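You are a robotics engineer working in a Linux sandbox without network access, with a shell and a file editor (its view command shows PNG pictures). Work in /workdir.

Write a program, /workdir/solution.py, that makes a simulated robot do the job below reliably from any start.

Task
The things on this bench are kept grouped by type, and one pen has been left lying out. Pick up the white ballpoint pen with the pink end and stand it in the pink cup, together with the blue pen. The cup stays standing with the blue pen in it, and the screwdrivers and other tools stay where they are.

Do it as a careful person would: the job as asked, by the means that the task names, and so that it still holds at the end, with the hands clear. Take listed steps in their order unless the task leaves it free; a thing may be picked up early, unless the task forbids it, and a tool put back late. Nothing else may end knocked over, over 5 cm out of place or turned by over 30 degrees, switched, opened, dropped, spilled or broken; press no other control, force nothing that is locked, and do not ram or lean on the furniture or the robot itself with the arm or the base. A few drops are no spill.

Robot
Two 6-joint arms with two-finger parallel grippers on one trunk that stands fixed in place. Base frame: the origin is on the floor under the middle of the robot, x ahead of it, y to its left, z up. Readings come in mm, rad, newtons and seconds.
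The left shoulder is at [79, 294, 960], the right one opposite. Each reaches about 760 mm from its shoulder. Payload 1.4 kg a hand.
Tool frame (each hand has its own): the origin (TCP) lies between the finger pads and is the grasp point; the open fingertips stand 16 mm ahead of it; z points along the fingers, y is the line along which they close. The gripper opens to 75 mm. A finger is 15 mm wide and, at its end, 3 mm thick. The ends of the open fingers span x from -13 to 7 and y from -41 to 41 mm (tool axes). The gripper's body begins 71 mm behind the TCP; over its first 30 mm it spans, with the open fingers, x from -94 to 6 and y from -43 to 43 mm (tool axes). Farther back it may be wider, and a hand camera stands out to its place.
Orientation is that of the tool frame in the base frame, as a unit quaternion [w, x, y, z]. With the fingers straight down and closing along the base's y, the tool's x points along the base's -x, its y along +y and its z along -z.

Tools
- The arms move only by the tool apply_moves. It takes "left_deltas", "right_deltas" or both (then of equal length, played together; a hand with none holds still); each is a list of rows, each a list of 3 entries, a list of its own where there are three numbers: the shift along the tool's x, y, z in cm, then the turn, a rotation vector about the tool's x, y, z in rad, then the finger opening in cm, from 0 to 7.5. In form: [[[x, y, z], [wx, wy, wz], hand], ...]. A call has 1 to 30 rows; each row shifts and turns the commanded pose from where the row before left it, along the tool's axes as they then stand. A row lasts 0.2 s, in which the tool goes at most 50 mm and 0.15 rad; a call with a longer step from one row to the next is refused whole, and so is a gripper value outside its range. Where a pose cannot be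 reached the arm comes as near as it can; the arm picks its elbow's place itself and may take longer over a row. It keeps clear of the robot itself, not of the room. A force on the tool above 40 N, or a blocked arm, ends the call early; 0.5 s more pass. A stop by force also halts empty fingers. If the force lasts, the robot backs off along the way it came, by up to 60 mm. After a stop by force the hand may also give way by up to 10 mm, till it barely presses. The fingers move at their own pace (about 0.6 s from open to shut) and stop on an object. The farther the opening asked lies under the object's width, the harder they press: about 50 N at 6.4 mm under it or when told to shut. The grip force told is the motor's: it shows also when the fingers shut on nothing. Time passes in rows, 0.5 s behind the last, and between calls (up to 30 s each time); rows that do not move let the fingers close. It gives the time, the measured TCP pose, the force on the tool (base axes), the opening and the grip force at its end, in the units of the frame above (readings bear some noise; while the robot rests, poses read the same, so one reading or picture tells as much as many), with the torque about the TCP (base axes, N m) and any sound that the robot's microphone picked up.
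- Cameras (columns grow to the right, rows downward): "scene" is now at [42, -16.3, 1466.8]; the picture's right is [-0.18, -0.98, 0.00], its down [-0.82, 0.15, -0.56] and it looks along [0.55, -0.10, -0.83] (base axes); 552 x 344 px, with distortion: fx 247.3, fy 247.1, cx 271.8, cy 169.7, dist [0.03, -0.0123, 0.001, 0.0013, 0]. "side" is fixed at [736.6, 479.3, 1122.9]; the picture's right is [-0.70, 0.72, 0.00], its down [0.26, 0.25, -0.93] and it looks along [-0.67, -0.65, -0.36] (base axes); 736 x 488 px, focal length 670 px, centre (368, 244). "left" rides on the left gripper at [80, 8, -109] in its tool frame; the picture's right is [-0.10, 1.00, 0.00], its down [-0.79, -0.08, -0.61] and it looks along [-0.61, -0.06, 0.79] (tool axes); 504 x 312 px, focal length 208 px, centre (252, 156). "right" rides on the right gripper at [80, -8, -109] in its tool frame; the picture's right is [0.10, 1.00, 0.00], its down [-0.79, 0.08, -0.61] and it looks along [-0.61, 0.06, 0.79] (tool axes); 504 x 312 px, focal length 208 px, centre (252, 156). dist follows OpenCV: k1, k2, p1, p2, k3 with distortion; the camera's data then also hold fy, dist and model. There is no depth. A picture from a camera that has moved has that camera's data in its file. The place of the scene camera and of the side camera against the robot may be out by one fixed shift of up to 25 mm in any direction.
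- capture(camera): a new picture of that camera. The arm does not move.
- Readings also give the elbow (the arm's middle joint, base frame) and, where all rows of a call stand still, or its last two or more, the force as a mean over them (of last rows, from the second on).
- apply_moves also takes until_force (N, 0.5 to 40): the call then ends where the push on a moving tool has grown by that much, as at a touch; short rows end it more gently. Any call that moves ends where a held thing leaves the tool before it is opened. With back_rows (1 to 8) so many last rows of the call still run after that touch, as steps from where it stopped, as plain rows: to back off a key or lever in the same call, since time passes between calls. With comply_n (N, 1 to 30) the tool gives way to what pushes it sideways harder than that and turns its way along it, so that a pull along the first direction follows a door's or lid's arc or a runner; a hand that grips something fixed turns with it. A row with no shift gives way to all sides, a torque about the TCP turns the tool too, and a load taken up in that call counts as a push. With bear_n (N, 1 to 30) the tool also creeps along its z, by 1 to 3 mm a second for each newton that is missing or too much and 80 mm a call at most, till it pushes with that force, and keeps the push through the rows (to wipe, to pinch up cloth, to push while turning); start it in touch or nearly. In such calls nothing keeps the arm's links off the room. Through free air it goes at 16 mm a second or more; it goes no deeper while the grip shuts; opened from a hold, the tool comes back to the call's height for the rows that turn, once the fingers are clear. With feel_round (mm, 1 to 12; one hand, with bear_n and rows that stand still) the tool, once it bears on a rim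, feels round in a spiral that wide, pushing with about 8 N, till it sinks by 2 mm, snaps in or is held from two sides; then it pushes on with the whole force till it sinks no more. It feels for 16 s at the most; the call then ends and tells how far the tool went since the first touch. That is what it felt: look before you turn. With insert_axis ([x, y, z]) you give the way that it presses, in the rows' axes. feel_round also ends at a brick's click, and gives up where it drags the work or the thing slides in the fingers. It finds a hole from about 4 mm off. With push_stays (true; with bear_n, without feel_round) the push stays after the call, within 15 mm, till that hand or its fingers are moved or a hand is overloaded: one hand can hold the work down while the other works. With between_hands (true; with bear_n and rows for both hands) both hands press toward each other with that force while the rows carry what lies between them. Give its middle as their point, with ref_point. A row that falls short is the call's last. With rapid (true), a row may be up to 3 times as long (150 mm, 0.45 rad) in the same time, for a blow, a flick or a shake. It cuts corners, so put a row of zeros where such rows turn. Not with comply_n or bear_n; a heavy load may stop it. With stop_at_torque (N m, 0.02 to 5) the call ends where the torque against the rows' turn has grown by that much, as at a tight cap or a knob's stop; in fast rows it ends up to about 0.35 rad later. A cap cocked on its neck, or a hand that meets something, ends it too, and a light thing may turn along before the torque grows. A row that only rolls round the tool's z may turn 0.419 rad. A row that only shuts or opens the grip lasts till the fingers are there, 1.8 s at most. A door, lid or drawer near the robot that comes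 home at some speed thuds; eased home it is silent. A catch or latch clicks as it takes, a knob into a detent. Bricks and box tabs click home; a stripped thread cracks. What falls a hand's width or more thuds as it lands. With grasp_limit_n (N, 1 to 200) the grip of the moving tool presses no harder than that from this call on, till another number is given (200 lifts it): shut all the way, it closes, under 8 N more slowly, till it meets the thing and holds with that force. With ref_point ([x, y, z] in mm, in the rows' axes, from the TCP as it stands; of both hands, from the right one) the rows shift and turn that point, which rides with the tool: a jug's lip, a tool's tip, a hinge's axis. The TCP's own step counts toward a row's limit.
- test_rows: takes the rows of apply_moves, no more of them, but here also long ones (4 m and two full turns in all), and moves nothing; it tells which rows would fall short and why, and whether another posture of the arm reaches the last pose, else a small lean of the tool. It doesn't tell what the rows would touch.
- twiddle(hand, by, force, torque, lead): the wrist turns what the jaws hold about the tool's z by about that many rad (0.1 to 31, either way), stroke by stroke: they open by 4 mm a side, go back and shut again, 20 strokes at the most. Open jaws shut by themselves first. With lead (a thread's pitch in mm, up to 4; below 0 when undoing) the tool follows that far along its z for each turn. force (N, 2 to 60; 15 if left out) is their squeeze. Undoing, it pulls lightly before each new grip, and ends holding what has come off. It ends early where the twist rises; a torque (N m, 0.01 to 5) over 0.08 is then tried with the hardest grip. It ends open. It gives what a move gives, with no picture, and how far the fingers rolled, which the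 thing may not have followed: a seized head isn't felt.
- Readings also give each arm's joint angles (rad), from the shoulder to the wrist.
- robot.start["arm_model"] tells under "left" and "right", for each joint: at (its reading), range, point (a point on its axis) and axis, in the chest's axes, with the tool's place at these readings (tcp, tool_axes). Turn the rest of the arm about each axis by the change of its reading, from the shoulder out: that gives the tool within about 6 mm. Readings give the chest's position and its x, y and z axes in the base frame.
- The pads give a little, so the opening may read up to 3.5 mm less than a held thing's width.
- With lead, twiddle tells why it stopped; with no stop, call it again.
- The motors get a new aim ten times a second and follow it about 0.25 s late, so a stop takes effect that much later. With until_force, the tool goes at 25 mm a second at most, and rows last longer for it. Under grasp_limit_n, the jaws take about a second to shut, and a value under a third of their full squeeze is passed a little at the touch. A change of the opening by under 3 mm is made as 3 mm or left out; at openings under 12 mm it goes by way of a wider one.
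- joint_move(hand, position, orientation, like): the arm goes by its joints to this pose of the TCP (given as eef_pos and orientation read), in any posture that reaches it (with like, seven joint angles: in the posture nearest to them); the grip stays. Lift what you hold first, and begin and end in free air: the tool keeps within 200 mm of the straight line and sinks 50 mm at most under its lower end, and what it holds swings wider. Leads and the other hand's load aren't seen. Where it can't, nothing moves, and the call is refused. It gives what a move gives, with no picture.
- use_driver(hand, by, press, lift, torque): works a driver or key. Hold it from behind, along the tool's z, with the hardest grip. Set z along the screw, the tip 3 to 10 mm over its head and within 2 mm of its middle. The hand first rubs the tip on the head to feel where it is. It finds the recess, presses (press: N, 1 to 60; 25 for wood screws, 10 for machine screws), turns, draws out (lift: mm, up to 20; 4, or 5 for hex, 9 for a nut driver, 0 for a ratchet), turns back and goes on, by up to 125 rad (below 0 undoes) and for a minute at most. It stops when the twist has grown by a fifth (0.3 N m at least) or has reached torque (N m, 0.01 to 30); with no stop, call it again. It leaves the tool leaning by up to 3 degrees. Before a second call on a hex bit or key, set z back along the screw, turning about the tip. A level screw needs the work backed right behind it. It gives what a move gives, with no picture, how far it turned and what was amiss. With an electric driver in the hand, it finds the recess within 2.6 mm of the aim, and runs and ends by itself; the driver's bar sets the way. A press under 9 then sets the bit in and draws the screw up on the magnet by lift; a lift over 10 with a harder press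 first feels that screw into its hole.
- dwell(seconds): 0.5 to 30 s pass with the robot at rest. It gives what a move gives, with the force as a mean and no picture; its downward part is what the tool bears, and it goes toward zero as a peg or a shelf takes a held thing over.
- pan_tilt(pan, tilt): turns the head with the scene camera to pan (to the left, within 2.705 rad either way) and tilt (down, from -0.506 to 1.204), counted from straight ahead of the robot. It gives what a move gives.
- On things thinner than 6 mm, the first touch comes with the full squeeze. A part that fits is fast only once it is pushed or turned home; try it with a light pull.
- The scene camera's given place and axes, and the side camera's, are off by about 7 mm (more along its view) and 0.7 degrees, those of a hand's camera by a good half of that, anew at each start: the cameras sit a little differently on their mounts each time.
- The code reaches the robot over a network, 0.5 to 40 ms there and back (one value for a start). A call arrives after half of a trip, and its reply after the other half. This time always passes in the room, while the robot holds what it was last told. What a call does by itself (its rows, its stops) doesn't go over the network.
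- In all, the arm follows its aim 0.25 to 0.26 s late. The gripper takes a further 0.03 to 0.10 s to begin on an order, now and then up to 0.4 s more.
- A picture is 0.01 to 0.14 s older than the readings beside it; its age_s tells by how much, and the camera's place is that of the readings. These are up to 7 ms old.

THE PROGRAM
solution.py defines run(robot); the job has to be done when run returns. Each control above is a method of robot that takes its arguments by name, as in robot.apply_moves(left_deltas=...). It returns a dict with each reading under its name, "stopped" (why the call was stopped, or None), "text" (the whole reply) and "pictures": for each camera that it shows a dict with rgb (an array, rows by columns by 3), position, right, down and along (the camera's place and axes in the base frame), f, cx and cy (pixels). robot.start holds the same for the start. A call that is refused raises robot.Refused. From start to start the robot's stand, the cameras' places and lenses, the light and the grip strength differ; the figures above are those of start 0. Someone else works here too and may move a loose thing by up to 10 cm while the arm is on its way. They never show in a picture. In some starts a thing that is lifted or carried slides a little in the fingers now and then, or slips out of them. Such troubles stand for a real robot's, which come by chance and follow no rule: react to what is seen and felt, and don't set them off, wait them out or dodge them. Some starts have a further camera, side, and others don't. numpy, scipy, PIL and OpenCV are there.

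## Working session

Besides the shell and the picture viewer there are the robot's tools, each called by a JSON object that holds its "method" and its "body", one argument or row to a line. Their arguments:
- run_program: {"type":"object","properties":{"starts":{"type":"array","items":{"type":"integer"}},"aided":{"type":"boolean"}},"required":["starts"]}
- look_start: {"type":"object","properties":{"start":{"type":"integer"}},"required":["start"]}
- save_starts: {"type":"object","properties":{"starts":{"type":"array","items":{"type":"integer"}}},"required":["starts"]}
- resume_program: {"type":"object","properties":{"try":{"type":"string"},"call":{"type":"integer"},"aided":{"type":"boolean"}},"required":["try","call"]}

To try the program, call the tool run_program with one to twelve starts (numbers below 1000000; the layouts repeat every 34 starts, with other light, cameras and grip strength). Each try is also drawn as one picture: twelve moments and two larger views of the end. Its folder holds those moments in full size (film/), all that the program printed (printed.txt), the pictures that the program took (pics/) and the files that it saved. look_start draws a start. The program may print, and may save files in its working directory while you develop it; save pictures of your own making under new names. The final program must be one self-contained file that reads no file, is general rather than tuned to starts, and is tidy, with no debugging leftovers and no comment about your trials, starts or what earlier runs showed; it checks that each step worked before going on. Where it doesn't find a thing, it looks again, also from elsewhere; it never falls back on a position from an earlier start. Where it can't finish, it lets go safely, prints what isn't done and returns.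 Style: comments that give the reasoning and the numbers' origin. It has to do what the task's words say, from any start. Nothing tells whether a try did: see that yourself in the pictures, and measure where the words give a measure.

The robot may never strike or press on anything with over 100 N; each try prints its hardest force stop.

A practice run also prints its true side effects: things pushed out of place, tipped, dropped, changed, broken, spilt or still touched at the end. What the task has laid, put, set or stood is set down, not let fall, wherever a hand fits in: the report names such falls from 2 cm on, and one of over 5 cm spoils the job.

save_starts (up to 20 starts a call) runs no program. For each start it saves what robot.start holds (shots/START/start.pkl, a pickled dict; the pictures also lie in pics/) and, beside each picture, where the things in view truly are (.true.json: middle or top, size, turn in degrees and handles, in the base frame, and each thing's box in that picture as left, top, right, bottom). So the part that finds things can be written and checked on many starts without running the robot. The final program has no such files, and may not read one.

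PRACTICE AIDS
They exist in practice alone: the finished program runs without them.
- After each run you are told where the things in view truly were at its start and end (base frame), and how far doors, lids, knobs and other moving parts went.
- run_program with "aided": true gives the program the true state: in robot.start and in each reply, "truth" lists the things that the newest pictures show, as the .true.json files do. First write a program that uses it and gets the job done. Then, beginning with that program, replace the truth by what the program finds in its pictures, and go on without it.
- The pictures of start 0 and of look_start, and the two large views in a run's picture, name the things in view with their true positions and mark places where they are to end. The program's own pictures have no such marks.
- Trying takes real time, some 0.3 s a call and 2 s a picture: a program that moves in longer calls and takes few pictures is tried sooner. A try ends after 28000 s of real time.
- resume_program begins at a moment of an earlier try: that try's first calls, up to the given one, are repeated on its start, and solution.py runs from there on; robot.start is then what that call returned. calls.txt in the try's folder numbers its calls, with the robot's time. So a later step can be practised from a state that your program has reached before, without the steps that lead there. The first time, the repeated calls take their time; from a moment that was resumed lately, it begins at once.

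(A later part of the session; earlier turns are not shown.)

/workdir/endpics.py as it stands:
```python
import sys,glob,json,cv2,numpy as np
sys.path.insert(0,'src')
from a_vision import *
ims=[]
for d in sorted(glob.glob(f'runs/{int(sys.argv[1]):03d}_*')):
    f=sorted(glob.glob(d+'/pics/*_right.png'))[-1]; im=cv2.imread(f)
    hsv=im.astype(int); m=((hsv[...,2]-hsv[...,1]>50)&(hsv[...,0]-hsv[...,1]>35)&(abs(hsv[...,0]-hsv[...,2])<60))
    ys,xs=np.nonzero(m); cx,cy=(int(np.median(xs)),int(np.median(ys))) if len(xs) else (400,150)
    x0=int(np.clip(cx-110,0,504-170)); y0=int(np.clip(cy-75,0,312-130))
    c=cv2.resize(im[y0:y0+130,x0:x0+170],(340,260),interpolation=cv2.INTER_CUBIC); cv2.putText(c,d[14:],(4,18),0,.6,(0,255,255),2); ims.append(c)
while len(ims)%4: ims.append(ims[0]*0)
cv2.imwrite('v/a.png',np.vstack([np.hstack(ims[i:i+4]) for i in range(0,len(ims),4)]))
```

```bash
cd /workdir && python3 endpics.py 22; cat runs/022_*/printed.txt | sort | uniq -c; cat runs/022_start170012/calls.txt | cut -c1-110 | head -90
```

```text
     12 Done: the white pen stands in the cup with the blue pen.
1 2.7 s apply_moves
2 4.0 s apply_moves
3 4.0 s test_rows
4 4.1 s test_rows
5 6.4 s apply_moves
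6 7.1 s apply_moves
7 7.1 s capture
8 9.5 s apply_moves
9 10.2 s apply_moves
10 10.2 s capture
11 12.1 s apply_moves
12 12.1 s capture
13 14.2 s apply_moves
14 14.9 s apply_moves
15 15.7 s apply_moves
16 16.4 s apply_moves
17 17.1 s apply_moves
18 17.8 s apply_moves
19 18.6 s apply_moves
20 20.7 s apply_moves
21 22.0 s apply_moves
22 24.0 s apply_moves
23 26.9 s apply_moves
24 26.9 s capture
25 29.8 s apply_moves
26 30.5 s apply_moves
27 30.5 s capture
28 31.8 s apply_moves
29 31.8 s capture
30 32.9 s apply_moves
31 33.6 s apply_moves
32 33.6 s capture
33 33.8 s capture
34 35.0 s apply_moves
35 35.1 s capture
36 35.2 s capture
37 36.3 s apply_moves
38 36.3 s capture
39 36.5 s capture
40 39.3 s apply_moves
41 40.5 s apply_moves
42 41.8 s apply_moves
43 44.9 s apply_moves
44 44.9 s test_rows
45 48.1 s apply_moves
46 48.1 s capture
47 49.7 s apply_moves
48 49.7 s test_rows
49 51.4 s apply_moves
50 51.5 s capture
51 51.7 s test_rows
52 52.8 s apply_moves
53 53.6 s apply_moves
54 55.8 s apply_moves
55 56.7 s apply_moves
56 57.4 s apply_moves
57 57.5 s capture
58 58.8 s apply_moves
59 59.7 s apply_moves
60 60.5 s apply_moves
61 60.5 s capture
62 61.9 s apply_moves
63 62.7 s apply_moves
64 63.4 s apply_moves
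65 63.4 s capture
66 64.9 s apply_moves
67 65.8 s apply_moves
68 65.9 s capture
69 67.4 s apply_moves
70 68.1 s apply_moves
71 68.1 s capture
72 69.4 s apply_moves
73 69.4 s capture
74 70.8 s apply_moves
75 72.3 s apply_moves
76 74.2 s apply_moves
77 74.3 s capture
78 75.0 s capture
```

View /workdir/v/a.png

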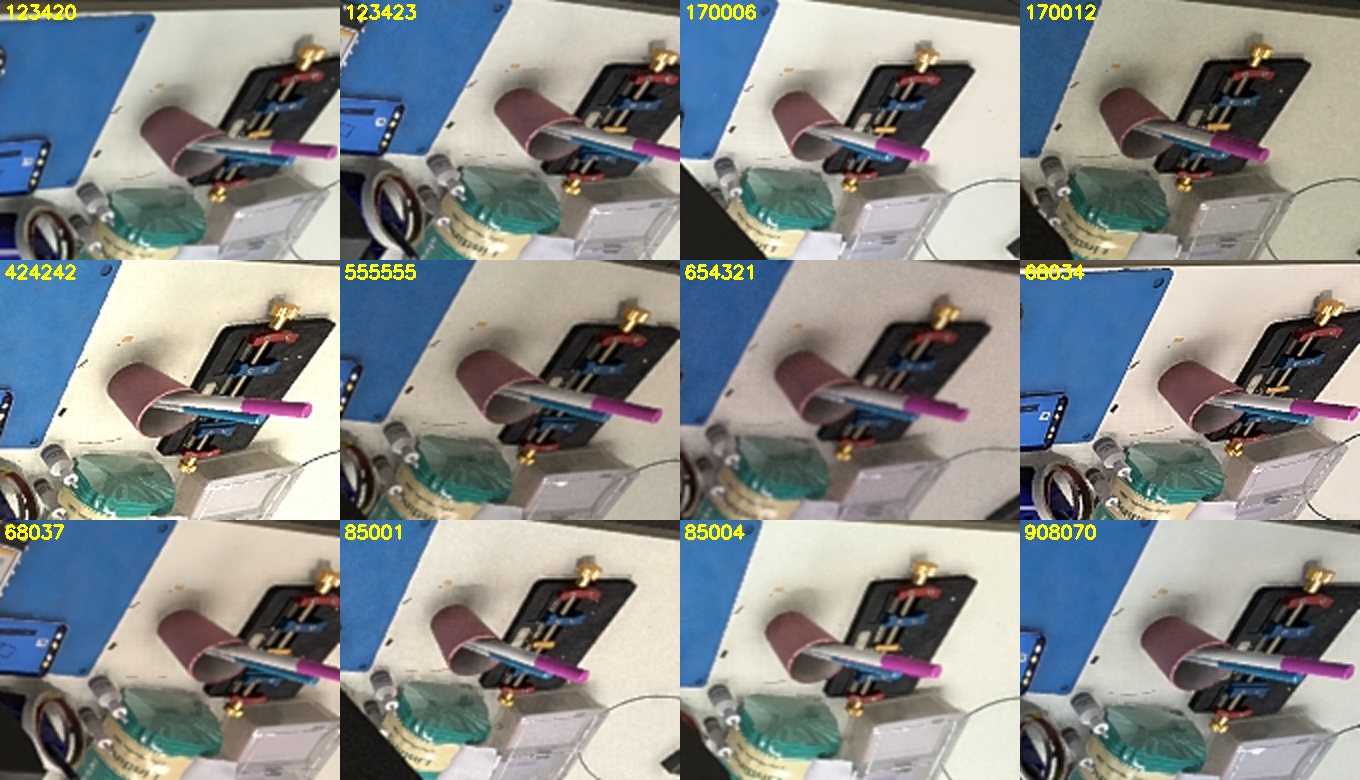

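View /workdir/runs/022_start170012/film.png

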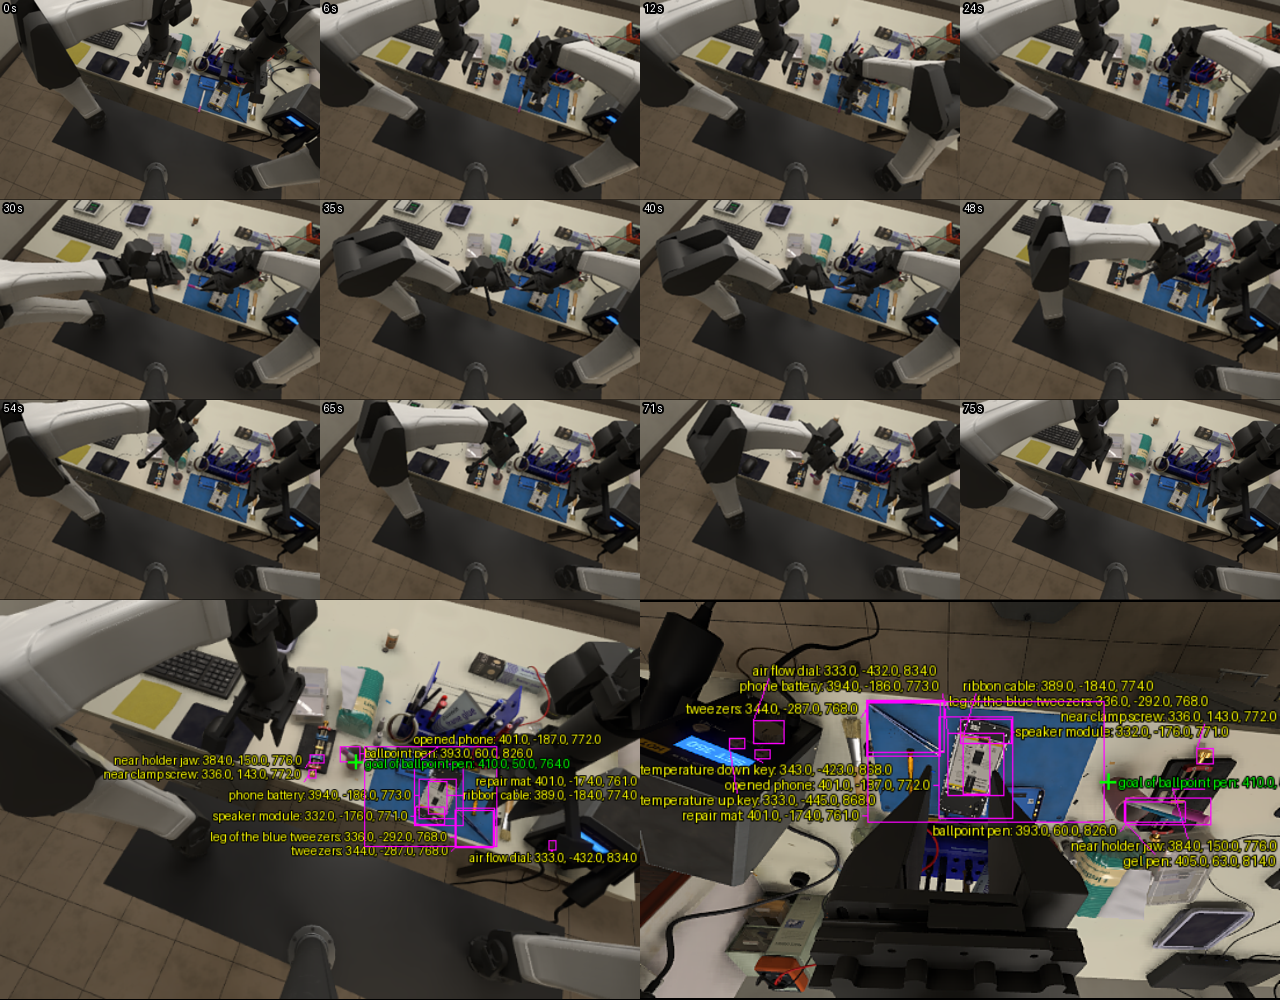

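{"method": "run_program", "body": {
  "starts": [26421,40817,73331,136000,204003,238001,340004,476008,612010,720019,813377,950505]
}}

```text
start 26421: the program ran to its end; ended at 70 s after 69 calls; force stops 0; side effects: none; picture: runs/023_start26421/film.png
truly, at the start (base frame, mm): ballpoint pen middle [351.0, -7.0, 768.0], turned -90.0 degrees; cup top [410.0, 150.0, 764.0], turned -90.0 degrees; speaker module middle [332.0, -76.0, 771.0], turned -99.0 degrees; ribbon cable middle [389.0, -83.0, 774.0], turned -99.0 degrees; phone battery middle [394.0, -86.0, 773.0], turned -99.0 degrees; gel pen middle [404.0, 162.0, 815.0], turned -96.0 degrees; opened phone middle [401.0, -87.0, 772.0], turned -99.0 degrees; repair mat middle [401.0, -74.0, 761.0], turned -88.0 degrees; leg of the blue tweezers middle [336.0, -192.0, 768.0], turned to -0.0 degrees (shut 0.0, open 4.0); tweezers middle [344.0, -187.0, 768.0], turned -123.0 degrees; pen cup middle [410.0, 150.0, 790.0], turned -90.0 degrees; board cover middle [456.0, -96.0, 779.0], turned -99.0 degrees; near clamp screw middle [336.0, 243.0, 772.0], turned to -0.0 degrees (shut -3240.0, open 3240.0); precision screwdriver middle [426.0, -181.0, 768.0], turned -90.0 degrees; phone back cover middle [462.0, -44.0, 767.0], turned -87.0 degrees; near holder jaw middle [384.0, 250.0, 776.0], slid to 0.0 (shut -18.0, open 18.0)
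truly, at the end (base frame, mm): ballpoint pen middle [393.0, 158.0, 826.0], turned -135.0 degrees; cup top [410.0, 150.0, 764.0], turned -90.0 degrees; temperature down key middle [343.0, -323.0, 868.0], slid to -0.0 (shut 0.0, open 2.0); temperature up key middle [333.0, -345.0, 868.0], slid to -0.0 (shut 0.0, open 2.0); air flow dial middle [333.0, -332.0, 834.0], turned to 120.0 degrees (shut 0.0, open 240.0); warm preset key middle [320.0, -374.0, 868.0], slid to -0.0 (shut 0.0, open 2.0); gel pen middle [404.0, 163.0, 815.0], turned -92.0 degrees; station power switch middle [318.0, -373.0, 829.0], turned to 12.0 degrees (shut -12.0, open 12.0); tweezers middle [344.0, -187.0, 768.0], turned -123.0 degrees; leg of the blue tweezers middle [336.0, -192.0, 768.0], turned to -0.0 degrees (shut 0.0, open 4.0); near clamp screw middle [336.0, 243.0, 772.0], turned to -0.0 degrees (shut -3240.0, open 3240.0); near holder jaw middle [384.0, 250.0, 776.0], slid to 0.0 (shut -18.0, open 18.0); glue wad middle [381.0, -243.0, 763.0], turned -91.0 degrees; hot air station middle [388.0, -401.0, 843.0], turned -114.0 degrees; pen cup middle [410.0, 150.0, 790.0], turned -90.0 degrees; hot air handpiece middle [330.0, -438.0, 854.0], turned -108.0 degrees
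truly, parts that move: leg of the blue tweezers turns from 0 (shut) to 4 (open) degrees: -0 at the start, -0 to -0 on the way, -0 at the end; near clamp screw turns from -3240 (shut) to 3240 (open) degrees: -0 at the start, -0 to -0 on the way, -0 at the end; near holder jaw slides from -18 (shut) to 18 (open) mm: 0 at the start, 0 to 0 on the way, 0 at the end; temperature down key slides from 0 (shut) to 2 (open) mm: -0 at the start, -0 to -0 on the way, -0 at the end; air flow dial turns from 0 (shut) to 240 (open) degrees: 120 at the start, 120 to 120 on the way, 120 at the end; station power switch turns from -12 (shut) to 12 (open) degrees: 12 at the start, 12 to 12 on the way, 12 at the end; far holder jaw slides from -18 (shut) to 18 (open) mm: 0 at the start, 0 to 0 on the way, 0 at the end; temperature up key slides from 0 (shut) to 2 (open) mm: -0 at the start, -0 to -0 on the way, -0 at the end
Done: the white pen stands in the cup with the blue pen.

start 40817: the program ran to its end; ended at 65 s after 65 calls; force stops 0; side effects: none; picture: runs/023_start40817/film.png
truly, at the start (base frame, mm): ballpoint pen middle [301.0, -57.0, 768.0], turned -90.0 degrees; cup top [360.0, 100.0, 764.0], turned -90.0 degrees; gel pen middle [354.0, 113.0, 815.0], turned -96.0 degrees; pen cup middle [360.0, 100.0, 790.0], turned -90.0 degrees; near clamp screw middle [286.0, 193.0, 772.0], turned to -0.0 degrees (shut -3240.0, open 3240.0); near holder jaw middle [334.0, 200.0, 776.0], slid to 0.0 (shut -18.0, open 18.0); board holder middle [368.0, 215.0, 770.0], turned -83.0 degrees; speaker module middle [282.0, -126.0, 771.0], turned -99.0 degrees; far holder jaw middle [403.0, 208.0, 776.0], slid to 0.0 (shut -18.0, open 18.0); ribbon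 cable middle [339.0, -133.0, 774.0], turned -99.0 degrees; phone battery middle [344.0, -136.0, 773.0], turned -99.0 degrees; dropper cap middle [448.0, 57.0, 809.0], turned -90.0 degrees; opened phone middle [351.0, -137.0, 772.0], turned -99.0 degrees; repair mat middle [351.0, -124.0, 761.0], turned -88.0 degrees; far clamp screw middle [452.0, 215.0, 772.0], turned to 0.0 degrees (shut -3240.0, open 3240.0); glue remover bottle middle [448.0, 57.0, 779.0], turned -90.0 degrees
truly, at the end (base frame, mm): ballpoint pen middle [343.0, 109.0, 826.0], turned 92.0 degrees; cup top [360.0, 100.0, 764.0], turned -90.0 degrees; temperature down key middle [293.0, -373.0, 868.0], slid to -0.0 (shut 0.0, open 2.0); gel pen middle [355.0, 113.0, 815.0], turned -96.0 degrees; temperature up key middle [283.0, -395.0, 868.0], slid to -0.0 (shut 0.0, open 2.0); near clamp screw middle [286.0, 193.0, 772.0], turned to -0.0 degrees (shut -3240.0, open 3240.0); near holder jaw middle [334.0, 200.0, 776.0], slid to 0.0 (shut -18.0, open 18.0); leg of the blue tweezers middle [286.0, -242.0, 768.0], turned to -0.0 degrees (shut 0.0, open 4.0); tweezers middle [294.0, -237.0, 768.0], turned -123.0 degrees; air flow dial middle [283.0, -382.0, 834.0], turned to 120.0 degrees (shut 0.0, open 240.0); speaker module middle [282.0, -126.0, 771.0], turned -99.0 degrees; ribbon cable middle [339.0, -133.0, 774.0], turned -99.0 degrees; phone battery middle [344.0, -136.0, 773.0], turned -99.0 degrees; warm preset key middle [270.0, -424.0, 868.0], slid to -0.0 (shut 0.0, open 2.0); precision screwdriver middle [376.0, -231.0, 768.0], turned -90.0 degrees; board holder middle [368.0, 215.0, 770.0], turned -83.0 degrees
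truly, parts that move: near clamp screw turns from -3240 (shut) to 3240 (open) degrees: -0 at the start, -0 to -0 on the way, -0 at the end; near holder jaw slides from -18 (shut) to 18 (open) mm: 0 at the start, 0 to 0 on the way, 0 at the end; far holder jaw slides from -18 (shut) to 18 (open) mm: 0 at the start, 0 to 0 on the way, 0 at the end; far clamp screw turns from -3240 (shut) to 3240 (open) degrees: 0 at the start, 0 to 0 on the way, 0 at the end; temperature down key slides from 0 (shut) to 2 (open) mm: -0 at the start, -0 to -0 on the way, -0 at the end; temperature up key slides from 0 (shut) to 2 (open) mm: -0 at the start, -0 to -0 on the way, -0 at the end; leg of the blue tweezers turns from 0 (shut) to 4 (open) degrees: -0 at the start, -0 to -0 on the way, -0 at the end; air flow dial turns from 0 (shut) to 240 (open) degrees: 120 at the start, 120 to 120 on the way, 120 at the end
Done: the white pen stands in the cup with the blue pen.

start 73331: the program ran to its end; ended at 67 s after 63 calls; force stops 0; side effects: none; picture: runs/023_start73331/film.png
truly, at the start (base frame, mm): ballpoint pen middle [301.0, -57.0, 768.0], turned -90.0 degrees; cup top [360.0, 100.0, 764.0], turned -90.0 degrees; gel pen middle [354.0, 113.0, 815.0], turned -96.0 degrees; near holder jaw middle [334.0, 200.0, 776.0], slid to 0.0 (shut -18.0, open 18.0); pen cup middle [360.0, 100.0, 790.0], turned -90.0 degrees; ribbon cable middle [339.0, -133.0, 774.0], turned -99.0 degrees; phone battery middle [344.0, -136.0, 773.0], turned -99.0 degrees; far holder jaw middle [403.0, 208.0, 776.0], slid to 0.0 (shut -18.0, open 18.0); speaker module middle [282.0, -126.0, 771.0], turned -99.0 degrees; opened phone middle [351.0, -137.0, 772.0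], turned -99.0 degrees; board holder middle [367.0, 215.0, 770.0], turned -83.0 degrees; near clamp screw middle [286.0, 193.0, 772.0], turned to -0.0 degrees (shut -3240.0, open 3240.0); repair mat middle [351.0, -124.0, 761.0], turned -88.0 degrees; board cover middle [406.0, -146.0, 779.0], turned -99.0 degrees; far clamp screw middle [452.0, 215.0, 772.0], turned to 0.0 degrees (shut -3240.0, open 3240.0); glue tube middle [503.0, -105.0, 867.0], turned -90.0 degrees
truly, at the end (base frame, mm): ballpoint pen middle [343.0, 109.0, 826.0], turned 118.0 degrees; cup top [360.0, 100.0, 764.0], turned -90.0 degrees; temperature down key middle [293.0, -373.0, 868.0], slid to -0.0 (shut 0.0, open 2.0); gel pen middle [355.0, 113.0, 815.0], turned -94.0 degrees; temperature up key middle [283.0, -394.0, 868.0], slid to -0.0 (shut 0.0, open 2.0); near clamp screw middle [286.0, 193.0, 772.0], turned to -0.0 degrees (shut -3240.0, open 3240.0); near holder jaw middle [334.0, 200.0, 776.0], slid to 0.0 (shut -18.0, open 18.0); leg of the blue tweezers middle [286.0, -242.0, 768.0], turned to -0.0 degrees (shut 0.0, open 4.0); tweezers middle [294.0, -236.0, 768.0], turned -123.0 degrees; air flow dial middle [284.0, -382.0, 834.0], turned to 120.0 degrees (shut 0.0, open 240.0); speaker module middle [282.0, -126.0, 771.0], turned -99.0 degrees; ribbon cable middle [339.0, -133.0, 774.0], turned -99.0 degrees; phone battery middle [344.0, -136.0, 773.0], turned -99.0 degrees; warm preset key middle [270.0, -424.0, 868.0], slid to -0.0 (shut 0.0, open 2.0); precision screwdriver middle [376.0, -231.0, 768.0], turned -90.0 degrees; board holder middle [367.0, 215.0, 770.0], turned -83.0 degrees
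truly, parts that move: near holder jaw slides from -18 (shut) to 18 (open) mm: 0 at the start, 0 to 0 on the way, 0 at the end; far holder jaw slides from -18 (shut) to 18 (open) mm: 0 at the start, 0 to 0 on the way, 0 at the end; near clamp screw turns from -3240 (shut) to 3240 (open) degrees: -0 at the start, -0 to -0 on the way, -0 at the end; far clamp screw turns from -3240 (shut) to 3240 (open) degrees: 0 at the start, 0 to 0 on the way, 0 at the end; leg of the blue tweezers turns from 0 (shut) to 4 (open) degrees: -0 at the start, -0 to -0 on the way, -0 at the end; air flow dial turns from 0 (shut) to 240 (open) degrees: 120 at the start, 120 to 120 on the way, 120 at the end; temperature down key slides from 0 (shut) to 2 (open) mm: -0 at the start, -0 to -0 on the way, -0 at the end; temperature up key slides from 0 (shut) to 2 (open) mm: -0 at the start, -0 to -0 on the way, -0 at the end
Done: the white pen stands in the cup with the blue pen.

start 136000: the program ran to its end; ended at 85 s after 85 calls; force stops 0; side effects: none; picture: runs/023_start136000/film.png
truly, at the start (base frame, mm): ballpoint pen middle [351.0, -7.0, 768.0], turned -90.0 degrees; cup top [410.0, 150.0, 764.0], turned -90.0 degrees; near holder jaw middle [384.0, 250.0, 776.0], slid to 0.0 (shut -18.0, open 18.0); near clamp screw middle [336.0, 243.0, 772.0], turned to -0.0 degrees (shut -3240.0, open 3240.0); gel pen middle [404.0, 162.0, 815.0], turned -96.0 degrees; board holder middle [418.0, 265.0, 770.0], turned -83.0 degrees; far holder jaw middle [453.0, 258.0, 776.0], slid to 0.0 (shut -18.0, open 18.0); speaker module middle [332.0, -76.0, 771.0], turned -99.0 degrees; pen cup middle [410.0, 150.0, 790.0], turned -90.0 degrees; far clamp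 screw middle [502.0, 265.0, 772.0], turned to 0.0 degrees (shut -3240.0, open 3240.0); ribbon cable middle [389.0, -83.0, 774.0], turned -99.0 degrees; phone battery middle [394.0, -86.0, 773.0], turned -99.0 degrees; opened phone middle [401.0, -87.0, 772.0], turned -99.0 degrees; repair mat middle [401.0, -74.0, 761.0], turned -88.0 degrees; sim adapter box middle [532.0, 327.0, 776.0], turned -74.0 degrees; leg of the blue tweezers middle [336.0, -192.0, 768.0], turned to -0.0 degrees (shut 0.0, open 4.0)
truly, at the end (base frame, mm): ballpoint pen middle [392.0, 157.0, 826.0], turned 134.0 degrees; cup top [410.0, 150.0, 764.0], turned -90.0 degrees; temperature down key middle [343.0, -323.0, 868.0], slid to -0.0 (shut 0.0, open 2.0); temperature up key middle [333.0, -345.0, 868.0], slid to -0.0 (shut 0.0, open 2.0); air flow dial middle [333.0, -332.0, 834.0], turned to 120.0 degrees (shut 0.0, open 240.0); warm preset key middle [320.0, -374.0, 868.0], slid to -0.0 (shut 0.0, open 2.0); gel pen middle [404.0, 163.0, 815.0], turned -93.0 degrees; near clamp screw middle [336.0, 243.0, 772.0], turned to -0.0 degrees (shut -3240.0, open 3240.0); tweezers middle [344.0, -187.0, 768.0], turned -123.0 degrees; leg of the blue tweezers middle [336.0, -192.0, 768.0], turned to -0.0 degrees (shut 0.0, open 4.0); station power switch middle [318.0, -373.0, 829.0], turned to 12.0 degrees (shut -12.0, open 12.0); near holder jaw middle [384.0, 250.0, 776.0], slid to 0.0 (shut -18.0, open 18.0); pen cup middle [410.0, 150.0, 790.0], turned -90.0 degrees; glue wad middle [381.0, -244.0, 763.0], turned -92.0 degrees; speaker module middle [332.0, -76.0, 771.0], turned -99.0 degrees; tape scrap middle [369.0, 127.0, 760.0], turned -90.0 degrees
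truly, parts that move: near holder jaw slides from -18 (shut) to 18 (open) mm: 0 at the start, 0 to 0 on the way, 0 at the end; near clamp screw turns from -3240 (shut) to 3240 (open) degrees: -0 at the start, -0 to -0 on the way, -0 at the end; far holder jaw slides from -18 (shut) to 18 (open) mm: 0 at the start, 0 to 0 on the way, 0 at the end; far clamp screw turns from -3240 (shut) to 3240 (open) degrees: 0 at the start, 0 to 0 on the way, 0 at the end; leg of the blue tweezers turns from 0 (shut) to 4 (open) degrees: -0 at the start, -0 to -0 on the way, -0 at the end; temperature down key slides from 0 (shut) to 2 (open) mm: -0 at the start, -0 to -0 on the way, -0 at the end; air flow dial turns from 0 (shut) to 240 (open) degrees: 120 at the start, 120 to 120 on the way, 120 at the end; station power switch turns from -12 (shut) to 12 (open) degrees: 12 at the start, 12 to 12 on the way, 12 at the end
Setback: the pen slid in the fingers.
Done: the white pen stands in the cup with the blue pen.

start 204003: the program ran to its end; ended at 66 s after 65 calls; force stops 0; side effects: none; picture: runs/023_start204003/film.png
truly, at the start (base frame, mm): ballpoint pen middle [351.0, -7.0, 768.0], turned -90.0 degrees; cup top [410.0, 150.0, 764.0], turned -90.0 degrees; speaker module middle [332.0, -76.0, 771.0], turned -99.0 degrees; gel pen middle [404.0, 162.0, 815.0], turned -96.0 degrees; ribbon cable middle [389.0, -83.0, 774.0], turned -99.0 degrees; phone battery middle [394.0, -86.0, 773.0], turned -99.0 degrees; opened phone middle [401.0, -87.0, 772.0], turned -99.0 degrees; near clamp screw middle [336.0, 243.0, 772.0], turned to -0.0 degrees (shut -3240.0, open 3240.0); repair mat middle [401.0, -74.0, 761.0], turned -88.0 degrees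; near holder jaw middle [384.0, 250.0, 776.0], slid to 0.0 (shut -18.0, open 18.0); pen cup middle [410.0, 150.0, 790.0], turned -90.0 degrees; leg of the blue tweezers middle [336.0, -192.0, 768.0], turned to -0.0 degrees (shut 0.0, open 4.0); tweezers middle [344.0, -187.0, 768.0], turned -123.0 degrees; board cover middle [456.0, -96.0, 779.0], turned -99.0 degrees; board holder middle [418.0, 265.0, 770.0], turned -83.0 degrees; far holder jaw middle [453.0, 258.0, 776.0], slid to 0.0 (shut -18.0, open 18.0)
truly, at the end (base frame, mm): ballpoint pen middle [392.0, 157.0, 826.0], turned 158.0 degrees; cup top [410.0, 150.0, 764.0], turned -90.0 degrees; temperature down key middle [343.0, -323.0, 868.0], slid to -0.0 (shut 0.0, open 2.0); temperature up key middle [333.0, -345.0, 868.0], slid to -0.0 (shut 0.0, open 2.0); warm preset key middle [320.0, -374.0, 868.0], slid to -0.0 (shut 0.0, open 2.0); air flow dial middle [333.0, -332.0, 834.0], turned to 120.0 degrees (shut 0.0, open 240.0); gel pen middle [404.0, 162.0, 815.0], turned -95.0 degrees; station power switch middle [318.0, -373.0, 829.0], turned to 12.0 degrees (shut -12.0, open 12.0); near clamp screw middle [336.0, 243.0, 772.0], turned to -0.0 degrees (shut -3240.0, open 3240.0); tweezers middle [344.0, -187.0, 768.0], turned -123.0 degrees; leg of the blue tweezers middle [336.0, -192.0, 768.0], turned to -0.0 degrees (shut 0.0, open 4.0); near holder jaw middle [384.0, 250.0, 776.0], slid to 0.0 (shut -18.0, open 18.0); pen cup middle [410.0, 150.0, 790.0], turned -90.0 degrees; glue wad middle [381.0, -243.0, 763.0], turned -91.0 degrees; hot air station middle [388.0, -401.0, 843.0], turned -114.0 degrees; hot air handpiece middle [330.0, -438.0, 854.0], turned -108.0 degrees
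truly, parts that move: near clamp screw turns from -3240 (shut) to 3240 (open) degrees: -0 at the start, -0 to -0 on the way, -0 at the end; near holder jaw slides from -18 (shut) to 18 (open) mm: 0 at the start, 0 to 0 on the way, 0 at the end; leg of the blue tweezers turns from 0 (shut) to 4 (open) degrees: -0 at the start, -0 to -0 on the way, -0 at the end; far holder jaw slides from -18 (shut) to 18 (open) mm: 0 at the start, 0 to 0 on the way, 0 at the end; temperature down key slides from 0 (shut) to 2 (open) mm: -0 at the start, -0 to -0 on the way, -0 at the end; temperature up key slides from 0 (shut) to 2 (open) mm: -0 at the start, -0 to -0 on the way, -0 at the end; warm preset key slides from 0 (shut) to 2 (open) mm: -0 at the start, -0 to -0 on the way, -0 at the end; air flow dial turns from 0 (shut) to 240 (open) degrees: 120 at the start, 120 to 120 on the way, 120 at the end
Done: the white pen stands in the cup with the blue pen.

start 238001: the program ran to its end; ended at 62 s after 60 calls; force stops 0; side effects: none; picture: runs/023_start238001/film.png
truly, at the start (base frame, mm): ballpoint pen middle [351.0, -107.0, 768.0], turned -90.0 degrees; cup top [410.0, 50.0, 764.0], turned -90.0 degrees; ribbon cable middle [389.0, -183.0, 774.0], turned -99.0 degrees; phone battery middle [394.0, -186.0, 773.0], turned -99.0 degrees; speaker module middle [332.0, -176.0, 771.0], turned -99.0 degrees; opened phone middle [401.0, -187.0, 772.0], turned -99.0 degrees; leg of the blue tweezers middle [336.0, -292.0, 768.0], turned to -0.0 degrees (shut 0.0, open 4.0); volume key middle [408.0, -250.0, 764.0], turned -90.0 degrees; tweezers middle [344.0, -287.0, 768.0], turned -123.0 degrees; precision screwdriver middle [426.0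, -281.0, 768.0], turned -90.0 degrees; repair mat middle [401.0, -174.0, 761.0], turned -88.0 degrees; board cover middle [456.0, -196.0, 779.0], turned -99.0 degrees; temperature down key middle [343.0, -423.0, 868.0], slid to -0.0 (shut 0.0, open 2.0); cross screwdriver middle [553.0, -218.0, 849.0], turned -90.0 degrees; pentalobe screwdriver middle [552.0, -241.0, 842.0], turned -90.0 degrees; glue wad middle [381.0, -343.0, 763.0], turned -91.0 degrees
truly, at the end (base frame, mm): ballpoint pen middle [393.0, 60.0, 826.0], turned -178.0 degrees; cup top [410.0, 50.0, 764.0], turned -90.0 degrees; speaker module middle [332.0, -176.0, 771.0], turned -99.0 degrees; near clamp screw middle [336.0, 143.0, 772.0], turned to -0.0 degrees (shut -3240.0, open 3240.0); ribbon cable middle [389.0, -183.0, 774.0], turned -99.0 degrees; leg of the blue tweezers middle [336.0, -292.0, 768.0], turned to -0.0 degrees (shut 0.0, open 4.0); phone battery middle [394.0, -186.0, 773.0], turned -99.0 degrees; near holder jaw middle [384.0, 150.0, 776.0], slid to 0.0 (shut -18.0, open 18.0); temperature down key middle [343.0, -423.0, 868.0], slid to -0.0 (shut 0.0, open 2.0); tweezers middle [344.0, -287.0, 768.0], turned -123.0 degrees; opened phone middle [401.0, -187.0, 772.0], turned -99.0 degrees; gel pen middle [405.0, 63.0, 814.0], turned -94.0 degrees; repair mat middle [401.0, -174.0, 761.0], turned -88.0 degrees; temperature up key middle [333.0, -445.0, 868.0], slid to -0.0 (shut 0.0, open 2.0); volume key middle [408.0, -250.0, 764.0], turned -90.0 degrees; board holder middle [418.0, 165.0, 770.0], turned -83.0 degrees
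truly, parts that move: leg of the blue tweezers turns from 0 (shut) to 4 (open) degrees: -0 at the start, -0 to -0 on the way, -0 at the end; temperature down key slides from 0 (shut) to 2 (open) mm: -0 at the start, -0 to -0 on the way, -0 at the end; near clamp screw turns from -3240 (shut) to 3240 (open) degrees: -0 at the start, -0 to -0 on the way, -0 at the end; near holder jaw slides from -18 (shut) to 18 (open) mm: 0 at the start, 0 to 0 on the way, 0 at the end; temperature up key slides from 0 (shut) to 2 (open) mm: -0 at the start, -0 to -0 on the way, -0 at the end; air flow dial turns from 0 (shut) to 240 (open) degrees: 120 at the start, 120 to 120 on the way, 120 at the end; far holder jaw slides from -18 (shut) to 18 (open) mm: 0 at the start, 0 to 0 on the way, 0 at the end; far clamp screw turns from -3240 (shut) to 3240 (open) degrees: 0 at the start, 0 to 0 on the way, 0 at the end
Done: the white pen stands in the cup with the blue pen.

start 340004: the program ran to its end; ended at 67 s after 66 calls; force stops 0; side effects: none; picture: runs/023_start340004/film.png
truly, at the start (base frame, mm): ballpoint pen middle [351.0, -107.0, 768.0], turned -90.0 degrees; cup top [410.0, 50.0, 764.0], turned -90.0 degrees; gel pen middle [404.0, 62.0, 815.0], turned -96.0 degrees; ribbon cable middle [389.0, -183.0, 774.0], turned -99.0 degrees; speaker module middle [332.0, -176.0, 771.0], turned -99.0 degrees; near clamp screw middle [336.0, 143.0, 772.0], turned to -0.0 degrees (shut -3240.0, open 3240.0); phone battery middle [394.0, -186.0, 773.0], turned -99.0 degrees; opened phone middle [401.0, -187.0, 772.0], turned -99.0 degrees; near holder jaw middle [384.0, 150.0, 776.0], slid to 0.0 (shut -18.0, open 18.0); pen cup middle [410.0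, 50.0, 790.0], turned -90.0 degrees; repair mat middle [401.0, -174.0, 761.0], turned -88.0 degrees; volume key middle [408.0, -250.0, 764.0], turned -90.0 degrees; board cover middle [456.0, -196.0, 779.0], turned -99.0 degrees; leg of the blue tweezers middle [336.0, -292.0, 768.0], turned to -0.0 degrees (shut 0.0, open 4.0); main board middle [456.0, -196.0, 776.0], turned -99.0 degrees; tweezers middle [344.0, -287.0, 768.0], turned -123.0 degrees
truly, at the end (base frame, mm): ballpoint pen middle [393.0, 59.0, 826.0], turned -97.0 degrees; cup top [410.0, 50.0, 764.0], turned -90.0 degrees; speaker module middle [332.0, -176.0, 771.0], turned -99.0 degrees; near clamp screw middle [336.0, 143.0, 772.0], turned to -0.0 degrees (shut -3240.0, open 3240.0); leg of the blue tweezers middle [336.0, -292.0, 768.0], turned to -0.0 degrees (shut 0.0, open 4.0); temperature down key middle [343.0, -423.0, 868.0], slid to -0.0 (shut 0.0, open 2.0); ribbon cable middle [389.0, -184.0, 774.0], turned -99.0 degrees; phone battery middle [394.0, -186.0, 773.0], turned -99.0 degrees; tweezers middle [344.0, -287.0, 768.0], turned -123.0 degrees; near holder jaw middle [384.0, 150.0, 776.0], slid to 0.0 (shut -18.0, open 18.0); opened phone middle [401.0, -187.0, 772.0], turned -99.0 degrees; gel pen middle [405.0, 63.0, 815.0], turned -91.0 degrees; temperature up key middle [333.0, -445.0, 868.0], slid to -0.0 (shut 0.0, open 2.0); repair mat middle [401.0, -174.0, 761.0], turned -88.0 degrees; volume key middle [408.0, -250.0, 764.0], turned -90.0 degrees; air flow dial middle [333.0, -432.0, 834.0], turned to 120.0 degrees (shut 0.0, open 240.0)
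truly, parts that move: near clamp screw turns from -3240 (shut) to 3240 (open) degrees: -0 at the start, -0 to -0 on the way, -0 at the end; near holder jaw slides from -18 (shut) to 18 (open) mm: 0 at the start, 0 to 0 on the way, 0 at the end; leg of the blue tweezers turns from 0 (shut) to 4 (open) degrees: -0 at the start, -0 to -0 on the way, -0 at the end; far holder jaw slides from -18 (shut) to 18 (open) mm: 0 at the start, 0 to 0 on the way, 0 at the end; temperature down key slides from 0 (shut) to 2 (open) mm: -0 at the start, -0 to -0 on the way, -0 at the end; far clamp screw turns from -3240 (shut) to 3240 (open) degrees: 0 at the start, 0 to 0 on the way, 0 at the end; air flow dial turns from 0 (shut) to 240 (open) degrees: 120 at the start, 120 to 120 on the way, 120 at the end; temperature up key slides from 0 (shut) to 2 (open) mm: -0 at the start, -0 to -0 on the way, -0 at the end
Done: the white pen stands in the cup with the blue pen.

start 476008: the program ran to its end; ended at 68 s after 67 calls; force stops 0; side effects: none; picture: runs/023_start476008/film.png
truly, at the start (base frame, mm): ballpoint pen middle [351.0, -107.0, 768.0], turned -90.0 degrees; cup top [410.0, 50.0, 764.0], turned -90.0 degrees; gel pen middle [404.0, 62.0, 815.0], turned -96.0 degrees; near clamp screw middle [336.0, 143.0, 772.0], turned to -0.0 degrees (shut -3240.0, open 3240.0); speaker module middle [332.0, -176.0, 771.0], turned -99.0 degrees; near holder jaw middle [384.0, 150.0, 776.0], slid to 0.0 (shut -18.0, open 18.0); ribbon cable middle [389.0, -183.0, 774.0], turned -99.0 degrees; pen cup middle [410.0, 50.0, 790.0], turned -90.0 degrees; phone battery middle [394.0, -186.0, 773.0], turned -99.0 degrees; opened phone middle [401.0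, -187.0, 772.0], turned -99.0 degrees; board holder middle [418.0, 165.0, 770.0], turned -83.0 degrees; repair mat middle [401.0, -174.0, 761.0], turned -88.0 degrees; far holder jaw middle [453.0, 158.0, 776.0], slid to 0.0 (shut -18.0, open 18.0); board cover middle [456.0, -196.0, 779.0], turned -99.0 degrees; leg of the blue tweezers middle [336.0, -292.0, 768.0], turned to -0.0 degrees (shut 0.0, open 4.0); tweezers middle [344.0, -287.0, 768.0], turned -123.0 degrees
truly, at the end (base frame, mm): ballpoint pen middle [393.0, 59.0, 826.0], turned -178.0 degrees; cup top [410.0, 50.0, 764.0], turned -90.0 degrees; speaker module middle [332.0, -176.0, 771.0], turned -99.0 degrees; near clamp screw middle [336.0, 143.0, 772.0], turned to -0.0 degrees (shut -3240.0, open 3240.0); ribbon cable middle [389.0, -183.0, 774.0], turned -99.0 degrees; leg of the blue tweezers middle [336.0, -292.0, 768.0], turned to -0.0 degrees (shut 0.0, open 4.0); phone battery middle [394.0, -186.0, 773.0], turned -99.0 degrees; near holder jaw middle [384.0, 150.0, 776.0], slid to 0.0 (shut -18.0, open 18.0); temperature down key middle [343.0, -423.0, 868.0], slid to -0.0 (shut 0.0, open 2.0); tweezers middle [344.0, -287.0, 768.0], turned -123.0 degrees; opened phone middle [401.0, -187.0, 772.0], turned -99.0 degrees; gel pen middle [405.0, 63.0, 815.0], turned -92.0 degrees; repair mat middle [401.0, -174.0, 761.0], turned -88.0 degrees; temperature up key middle [333.0, -445.0, 868.0], slid to -0.0 (shut 0.0, open 2.0); board holder middle [418.0, 165.0, 770.0], turned -83.0 degrees; precision screwdriver middle [426.0, -281.0, 768.0], turned -90.0 degrees
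truly, parts that move: near clamp screw turns from -3240 (shut) to 3240 (open) degrees: -0 at the start, -0 to -0 on the way, -0 at the end; near holder jaw slides from -18 (shut) to 18 (open) mm: 0 at the start, 0 to 0 on the way, 0 at the end; far holder jaw slides from -18 (shut) to 18 (open) mm: 0 at the start, 0 to 0 on the way, 0 at the end; leg of the blue tweezers turns from 0 (shut) to 4 (open) degrees: -0 at the start, -0 to -0 on the way, -0 at the end; temperature down key slides from 0 (shut) to 2 (open) mm: -0 at the start, -0 to -0 on the way, -0 at the end; air flow dial turns from 0 (shut) to 240 (open) degrees: 120 at the start, 120 to 120 on the way, 120 at the end; far clamp screw turns from -3240 (shut) to 3240 (open) degrees: 0 at the start, 0 to 0 on the way, 0 at the end; temperature up key slides from 0 (shut) to 2 (open) mm: -0 at the start, -0 to -0 on the way, -0 at the end
Done: the white pen stands in the cup with the blue pen.

start 612010: the program ran to its end; ended at 65 s after 66 calls; force stops 0; side effects: none; picture: runs/023_start612010/film.png
truly, at the start (base frame, mm): ballpoint pen middle [351.0, -107.0, 768.0], turned -90.0 degrees; cup top [410.0, 50.0, 764.0], turned -90.0 degrees; gel pen middle [404.0, 62.0, 815.0], turned -96.0 degrees; ribbon cable middle [389.0, -183.0, 774.0], turned -99.0 degrees; phone battery middle [394.0, -186.0, 773.0], turned -99.0 degrees; speaker module middle [332.0, -176.0, 771.0], turned -99.0 degrees; near clamp screw middle [336.0, 143.0, 772.0], turned to -0.0 degrees (shut -3240.0, open 3240.0); opened phone middle [401.0, -187.0, 772.0], turned -99.0 degrees; pen cup middle [410.0, 50.0, 790.0], turned -90.0 degrees; near holder jaw middle [384.0, 150.0, 776.0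], slid to 0.0 (shut -18.0, open 18.0); repair mat middle [401.0, -174.0, 761.0], turned -88.0 degrees; board cover middle [456.0, -196.0, 779.0], turned -99.0 degrees; glue tube middle [553.0, -155.0, 867.0], turned -90.0 degrees; phone back cover middle [461.0, -144.0, 767.0], turned -87.0 degrees; cross screwdriver middle [553.0, -218.0, 849.0], turned -90.0 degrees; sim tray middle [465.0, -121.0, 765.0], turned -104.0 degrees
truly, at the end (base frame, mm): ballpoint pen middle [393.0, 58.0, 826.0], turned 179.0 degrees; cup top [410.0, 50.0, 764.0], turned -90.0 degrees; speaker module middle [332.0, -176.0, 771.0], turned -99.0 degrees; near clamp screw middle [336.0, 143.0, 772.0], turned to -0.0 degrees (shut -3240.0, open 3240.0); leg of the blue tweezers middle [336.0, -292.0, 768.0], turned to -0.0 degrees (shut 0.0, open 4.0); temperature down key middle [343.0, -423.0, 868.0], slid to -0.0 (shut 0.0, open 2.0); ribbon cable middle [389.0, -184.0, 774.0], turned -99.0 degrees; tweezers middle [344.0, -287.0, 768.0], turned -123.0 degrees; phone battery middle [394.0, -186.0, 773.0], turned -99.0 degrees; near holder jaw middle [384.0, 150.0, 776.0], slid to 0.0 (shut -18.0, open 18.0); opened phone middle [401.0, -187.0, 772.0], turned -99.0 degrees; gel pen middle [405.0, 62.0, 814.0], turned -98.0 degrees; temperature up key middle [333.0, -445.0, 868.0], slid to -0.0 (shut 0.0, open 2.0); repair mat middle [401.0, -174.0, 761.0], turned -88.0 degrees; air flow dial middle [333.0, -432.0, 834.0], turned to 120.0 degrees (shut 0.0, open 240.0); precision screwdriver middle [426.0, -281.0, 768.0], turned -90.0 degrees
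truly, parts that move: near clamp screw turns from -3240 (shut) to 3240 (open) degrees: -0 at the start, -0 to -0 on the way, -0 at the end; near holder jaw slides from -18 (shut) to 18 (open) mm: 0 at the start, 0 to 0 on the way, 0 at the end; far holder jaw slides from -18 (shut) to 18 (open) mm: 0 at the start, 0 to 0 on the way, 0 at the end; leg of the blue tweezers turns from 0 (shut) to 4 (open) degrees: -0 at the start, -0 to -0 on the way, -0 at the end; temperature down key slides from 0 (shut) to 2 (open) mm: -0 at the start, -0 to -0 on the way, -0 at the end; temperature up key slides from 0 (shut) to 2 (open) mm: -0 at the start, -0 to -0 on the way, -0 at the end; air flow dial turns from 0 (shut) to 240 (open) degrees: 120 at the start, 120 to 120 on the way, 120 at the end; far clamp screw turns from -3240 (shut) to 3240 (open) degrees: 0 at the start, 0 to 0 on the way, 0 at the end
Done: the white pen stands in the cup with the blue pen.

start 720019: the program ran to its end; ended at 94 s after 92 calls; force stops 0; side effects: none; picture: runs/023_start720019/film.png
truly, at the start (base frame, mm): ballpoint pen middle [351.0, -107.0, 768.0], turned -90.0 degrees; cup top [410.0, 50.0, 764.0], turned -90.0 degrees; gel pen middle [404.0, 62.0, 815.0], turned -96.0 degrees; near clamp screw middle [336.0, 143.0, 772.0], turned to -0.0 degrees (shut -3240.0, open 3240.0); pen cup middle [410.0, 50.0, 790.0], turned -90.0 degrees; near holder jaw middle [384.0, 150.0, 776.0], slid to 0.0 (shut -18.0, open 18.0); speaker module middle [332.0, -176.0, 771.0], turned -99.0 degrees; ribbon cable middle [389.0, -183.0, 774.0], turned -99.0 degrees; phone battery middle [394.0, -186.0, 773.0], turned -99.0 degrees; board holder middle [418.0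, 165.0, 770.0], turned -83.0 degrees; opened phone middle [401.0, -187.0, 772.0], turned -99.0 degrees; far holder jaw middle [453.0, 158.0, 776.0], slid to 0.0 (shut -18.0, open 18.0); repair mat middle [401.0, -174.0, 761.0], turned -88.0 degrees; dropper cap middle [498.0, 7.0, 809.0], turned -90.0 degrees; foam scrap middle [447.0, -2.0, 761.0], turned -90.0 degrees; leg of the blue tweezers middle [336.0, -292.0, 768.0], turned to -0.0 degrees (shut 0.0, open 4.0)
truly, at the end (base frame, mm): ballpoint pen middle [393.0, 59.0, 826.0], turned 129.0 degrees; cup top [410.0, 50.0, 764.0], turned -90.0 degrees; speaker module middle [332.0, -176.0, 771.0], turned -99.0 degrees; near clamp screw middle [336.0, 143.0, 772.0], turned to -0.0 degrees (shut -3240.0, open 3240.0); near holder jaw middle [384.0, 150.0, 776.0], slid to 0.0 (shut -18.0, open 18.0); ribbon cable middle [389.0, -184.0, 774.0], turned -99.0 degrees; phone battery middle [394.0, -186.0, 773.0], turned -99.0 degrees; leg of the blue tweezers middle [336.0, -292.0, 768.0], turned to -0.0 degrees (shut 0.0, open 4.0); tweezers middle [344.0, -287.0, 768.0], turned -123.0 degrees; gel pen middle [405.0, 63.0, 814.0], turned -94.0 degrees; opened phone middle [401.0, -187.0, 772.0], turned -99.0 degrees; temperature down key middle [343.0, -423.0, 868.0], slid to -0.0 (shut 0.0, open 2.0); repair mat middle [401.0, -174.0, 761.0], turned -88.0 degrees; board holder middle [418.0, 165.0, 770.0], turned -83.0 degrees; temperature up key middle [333.0, -445.0, 868.0], slid to -0.0 (shut 0.0, open 2.0); precision screwdriver middle [426.0, -281.0, 768.0], turned -90.0 degrees
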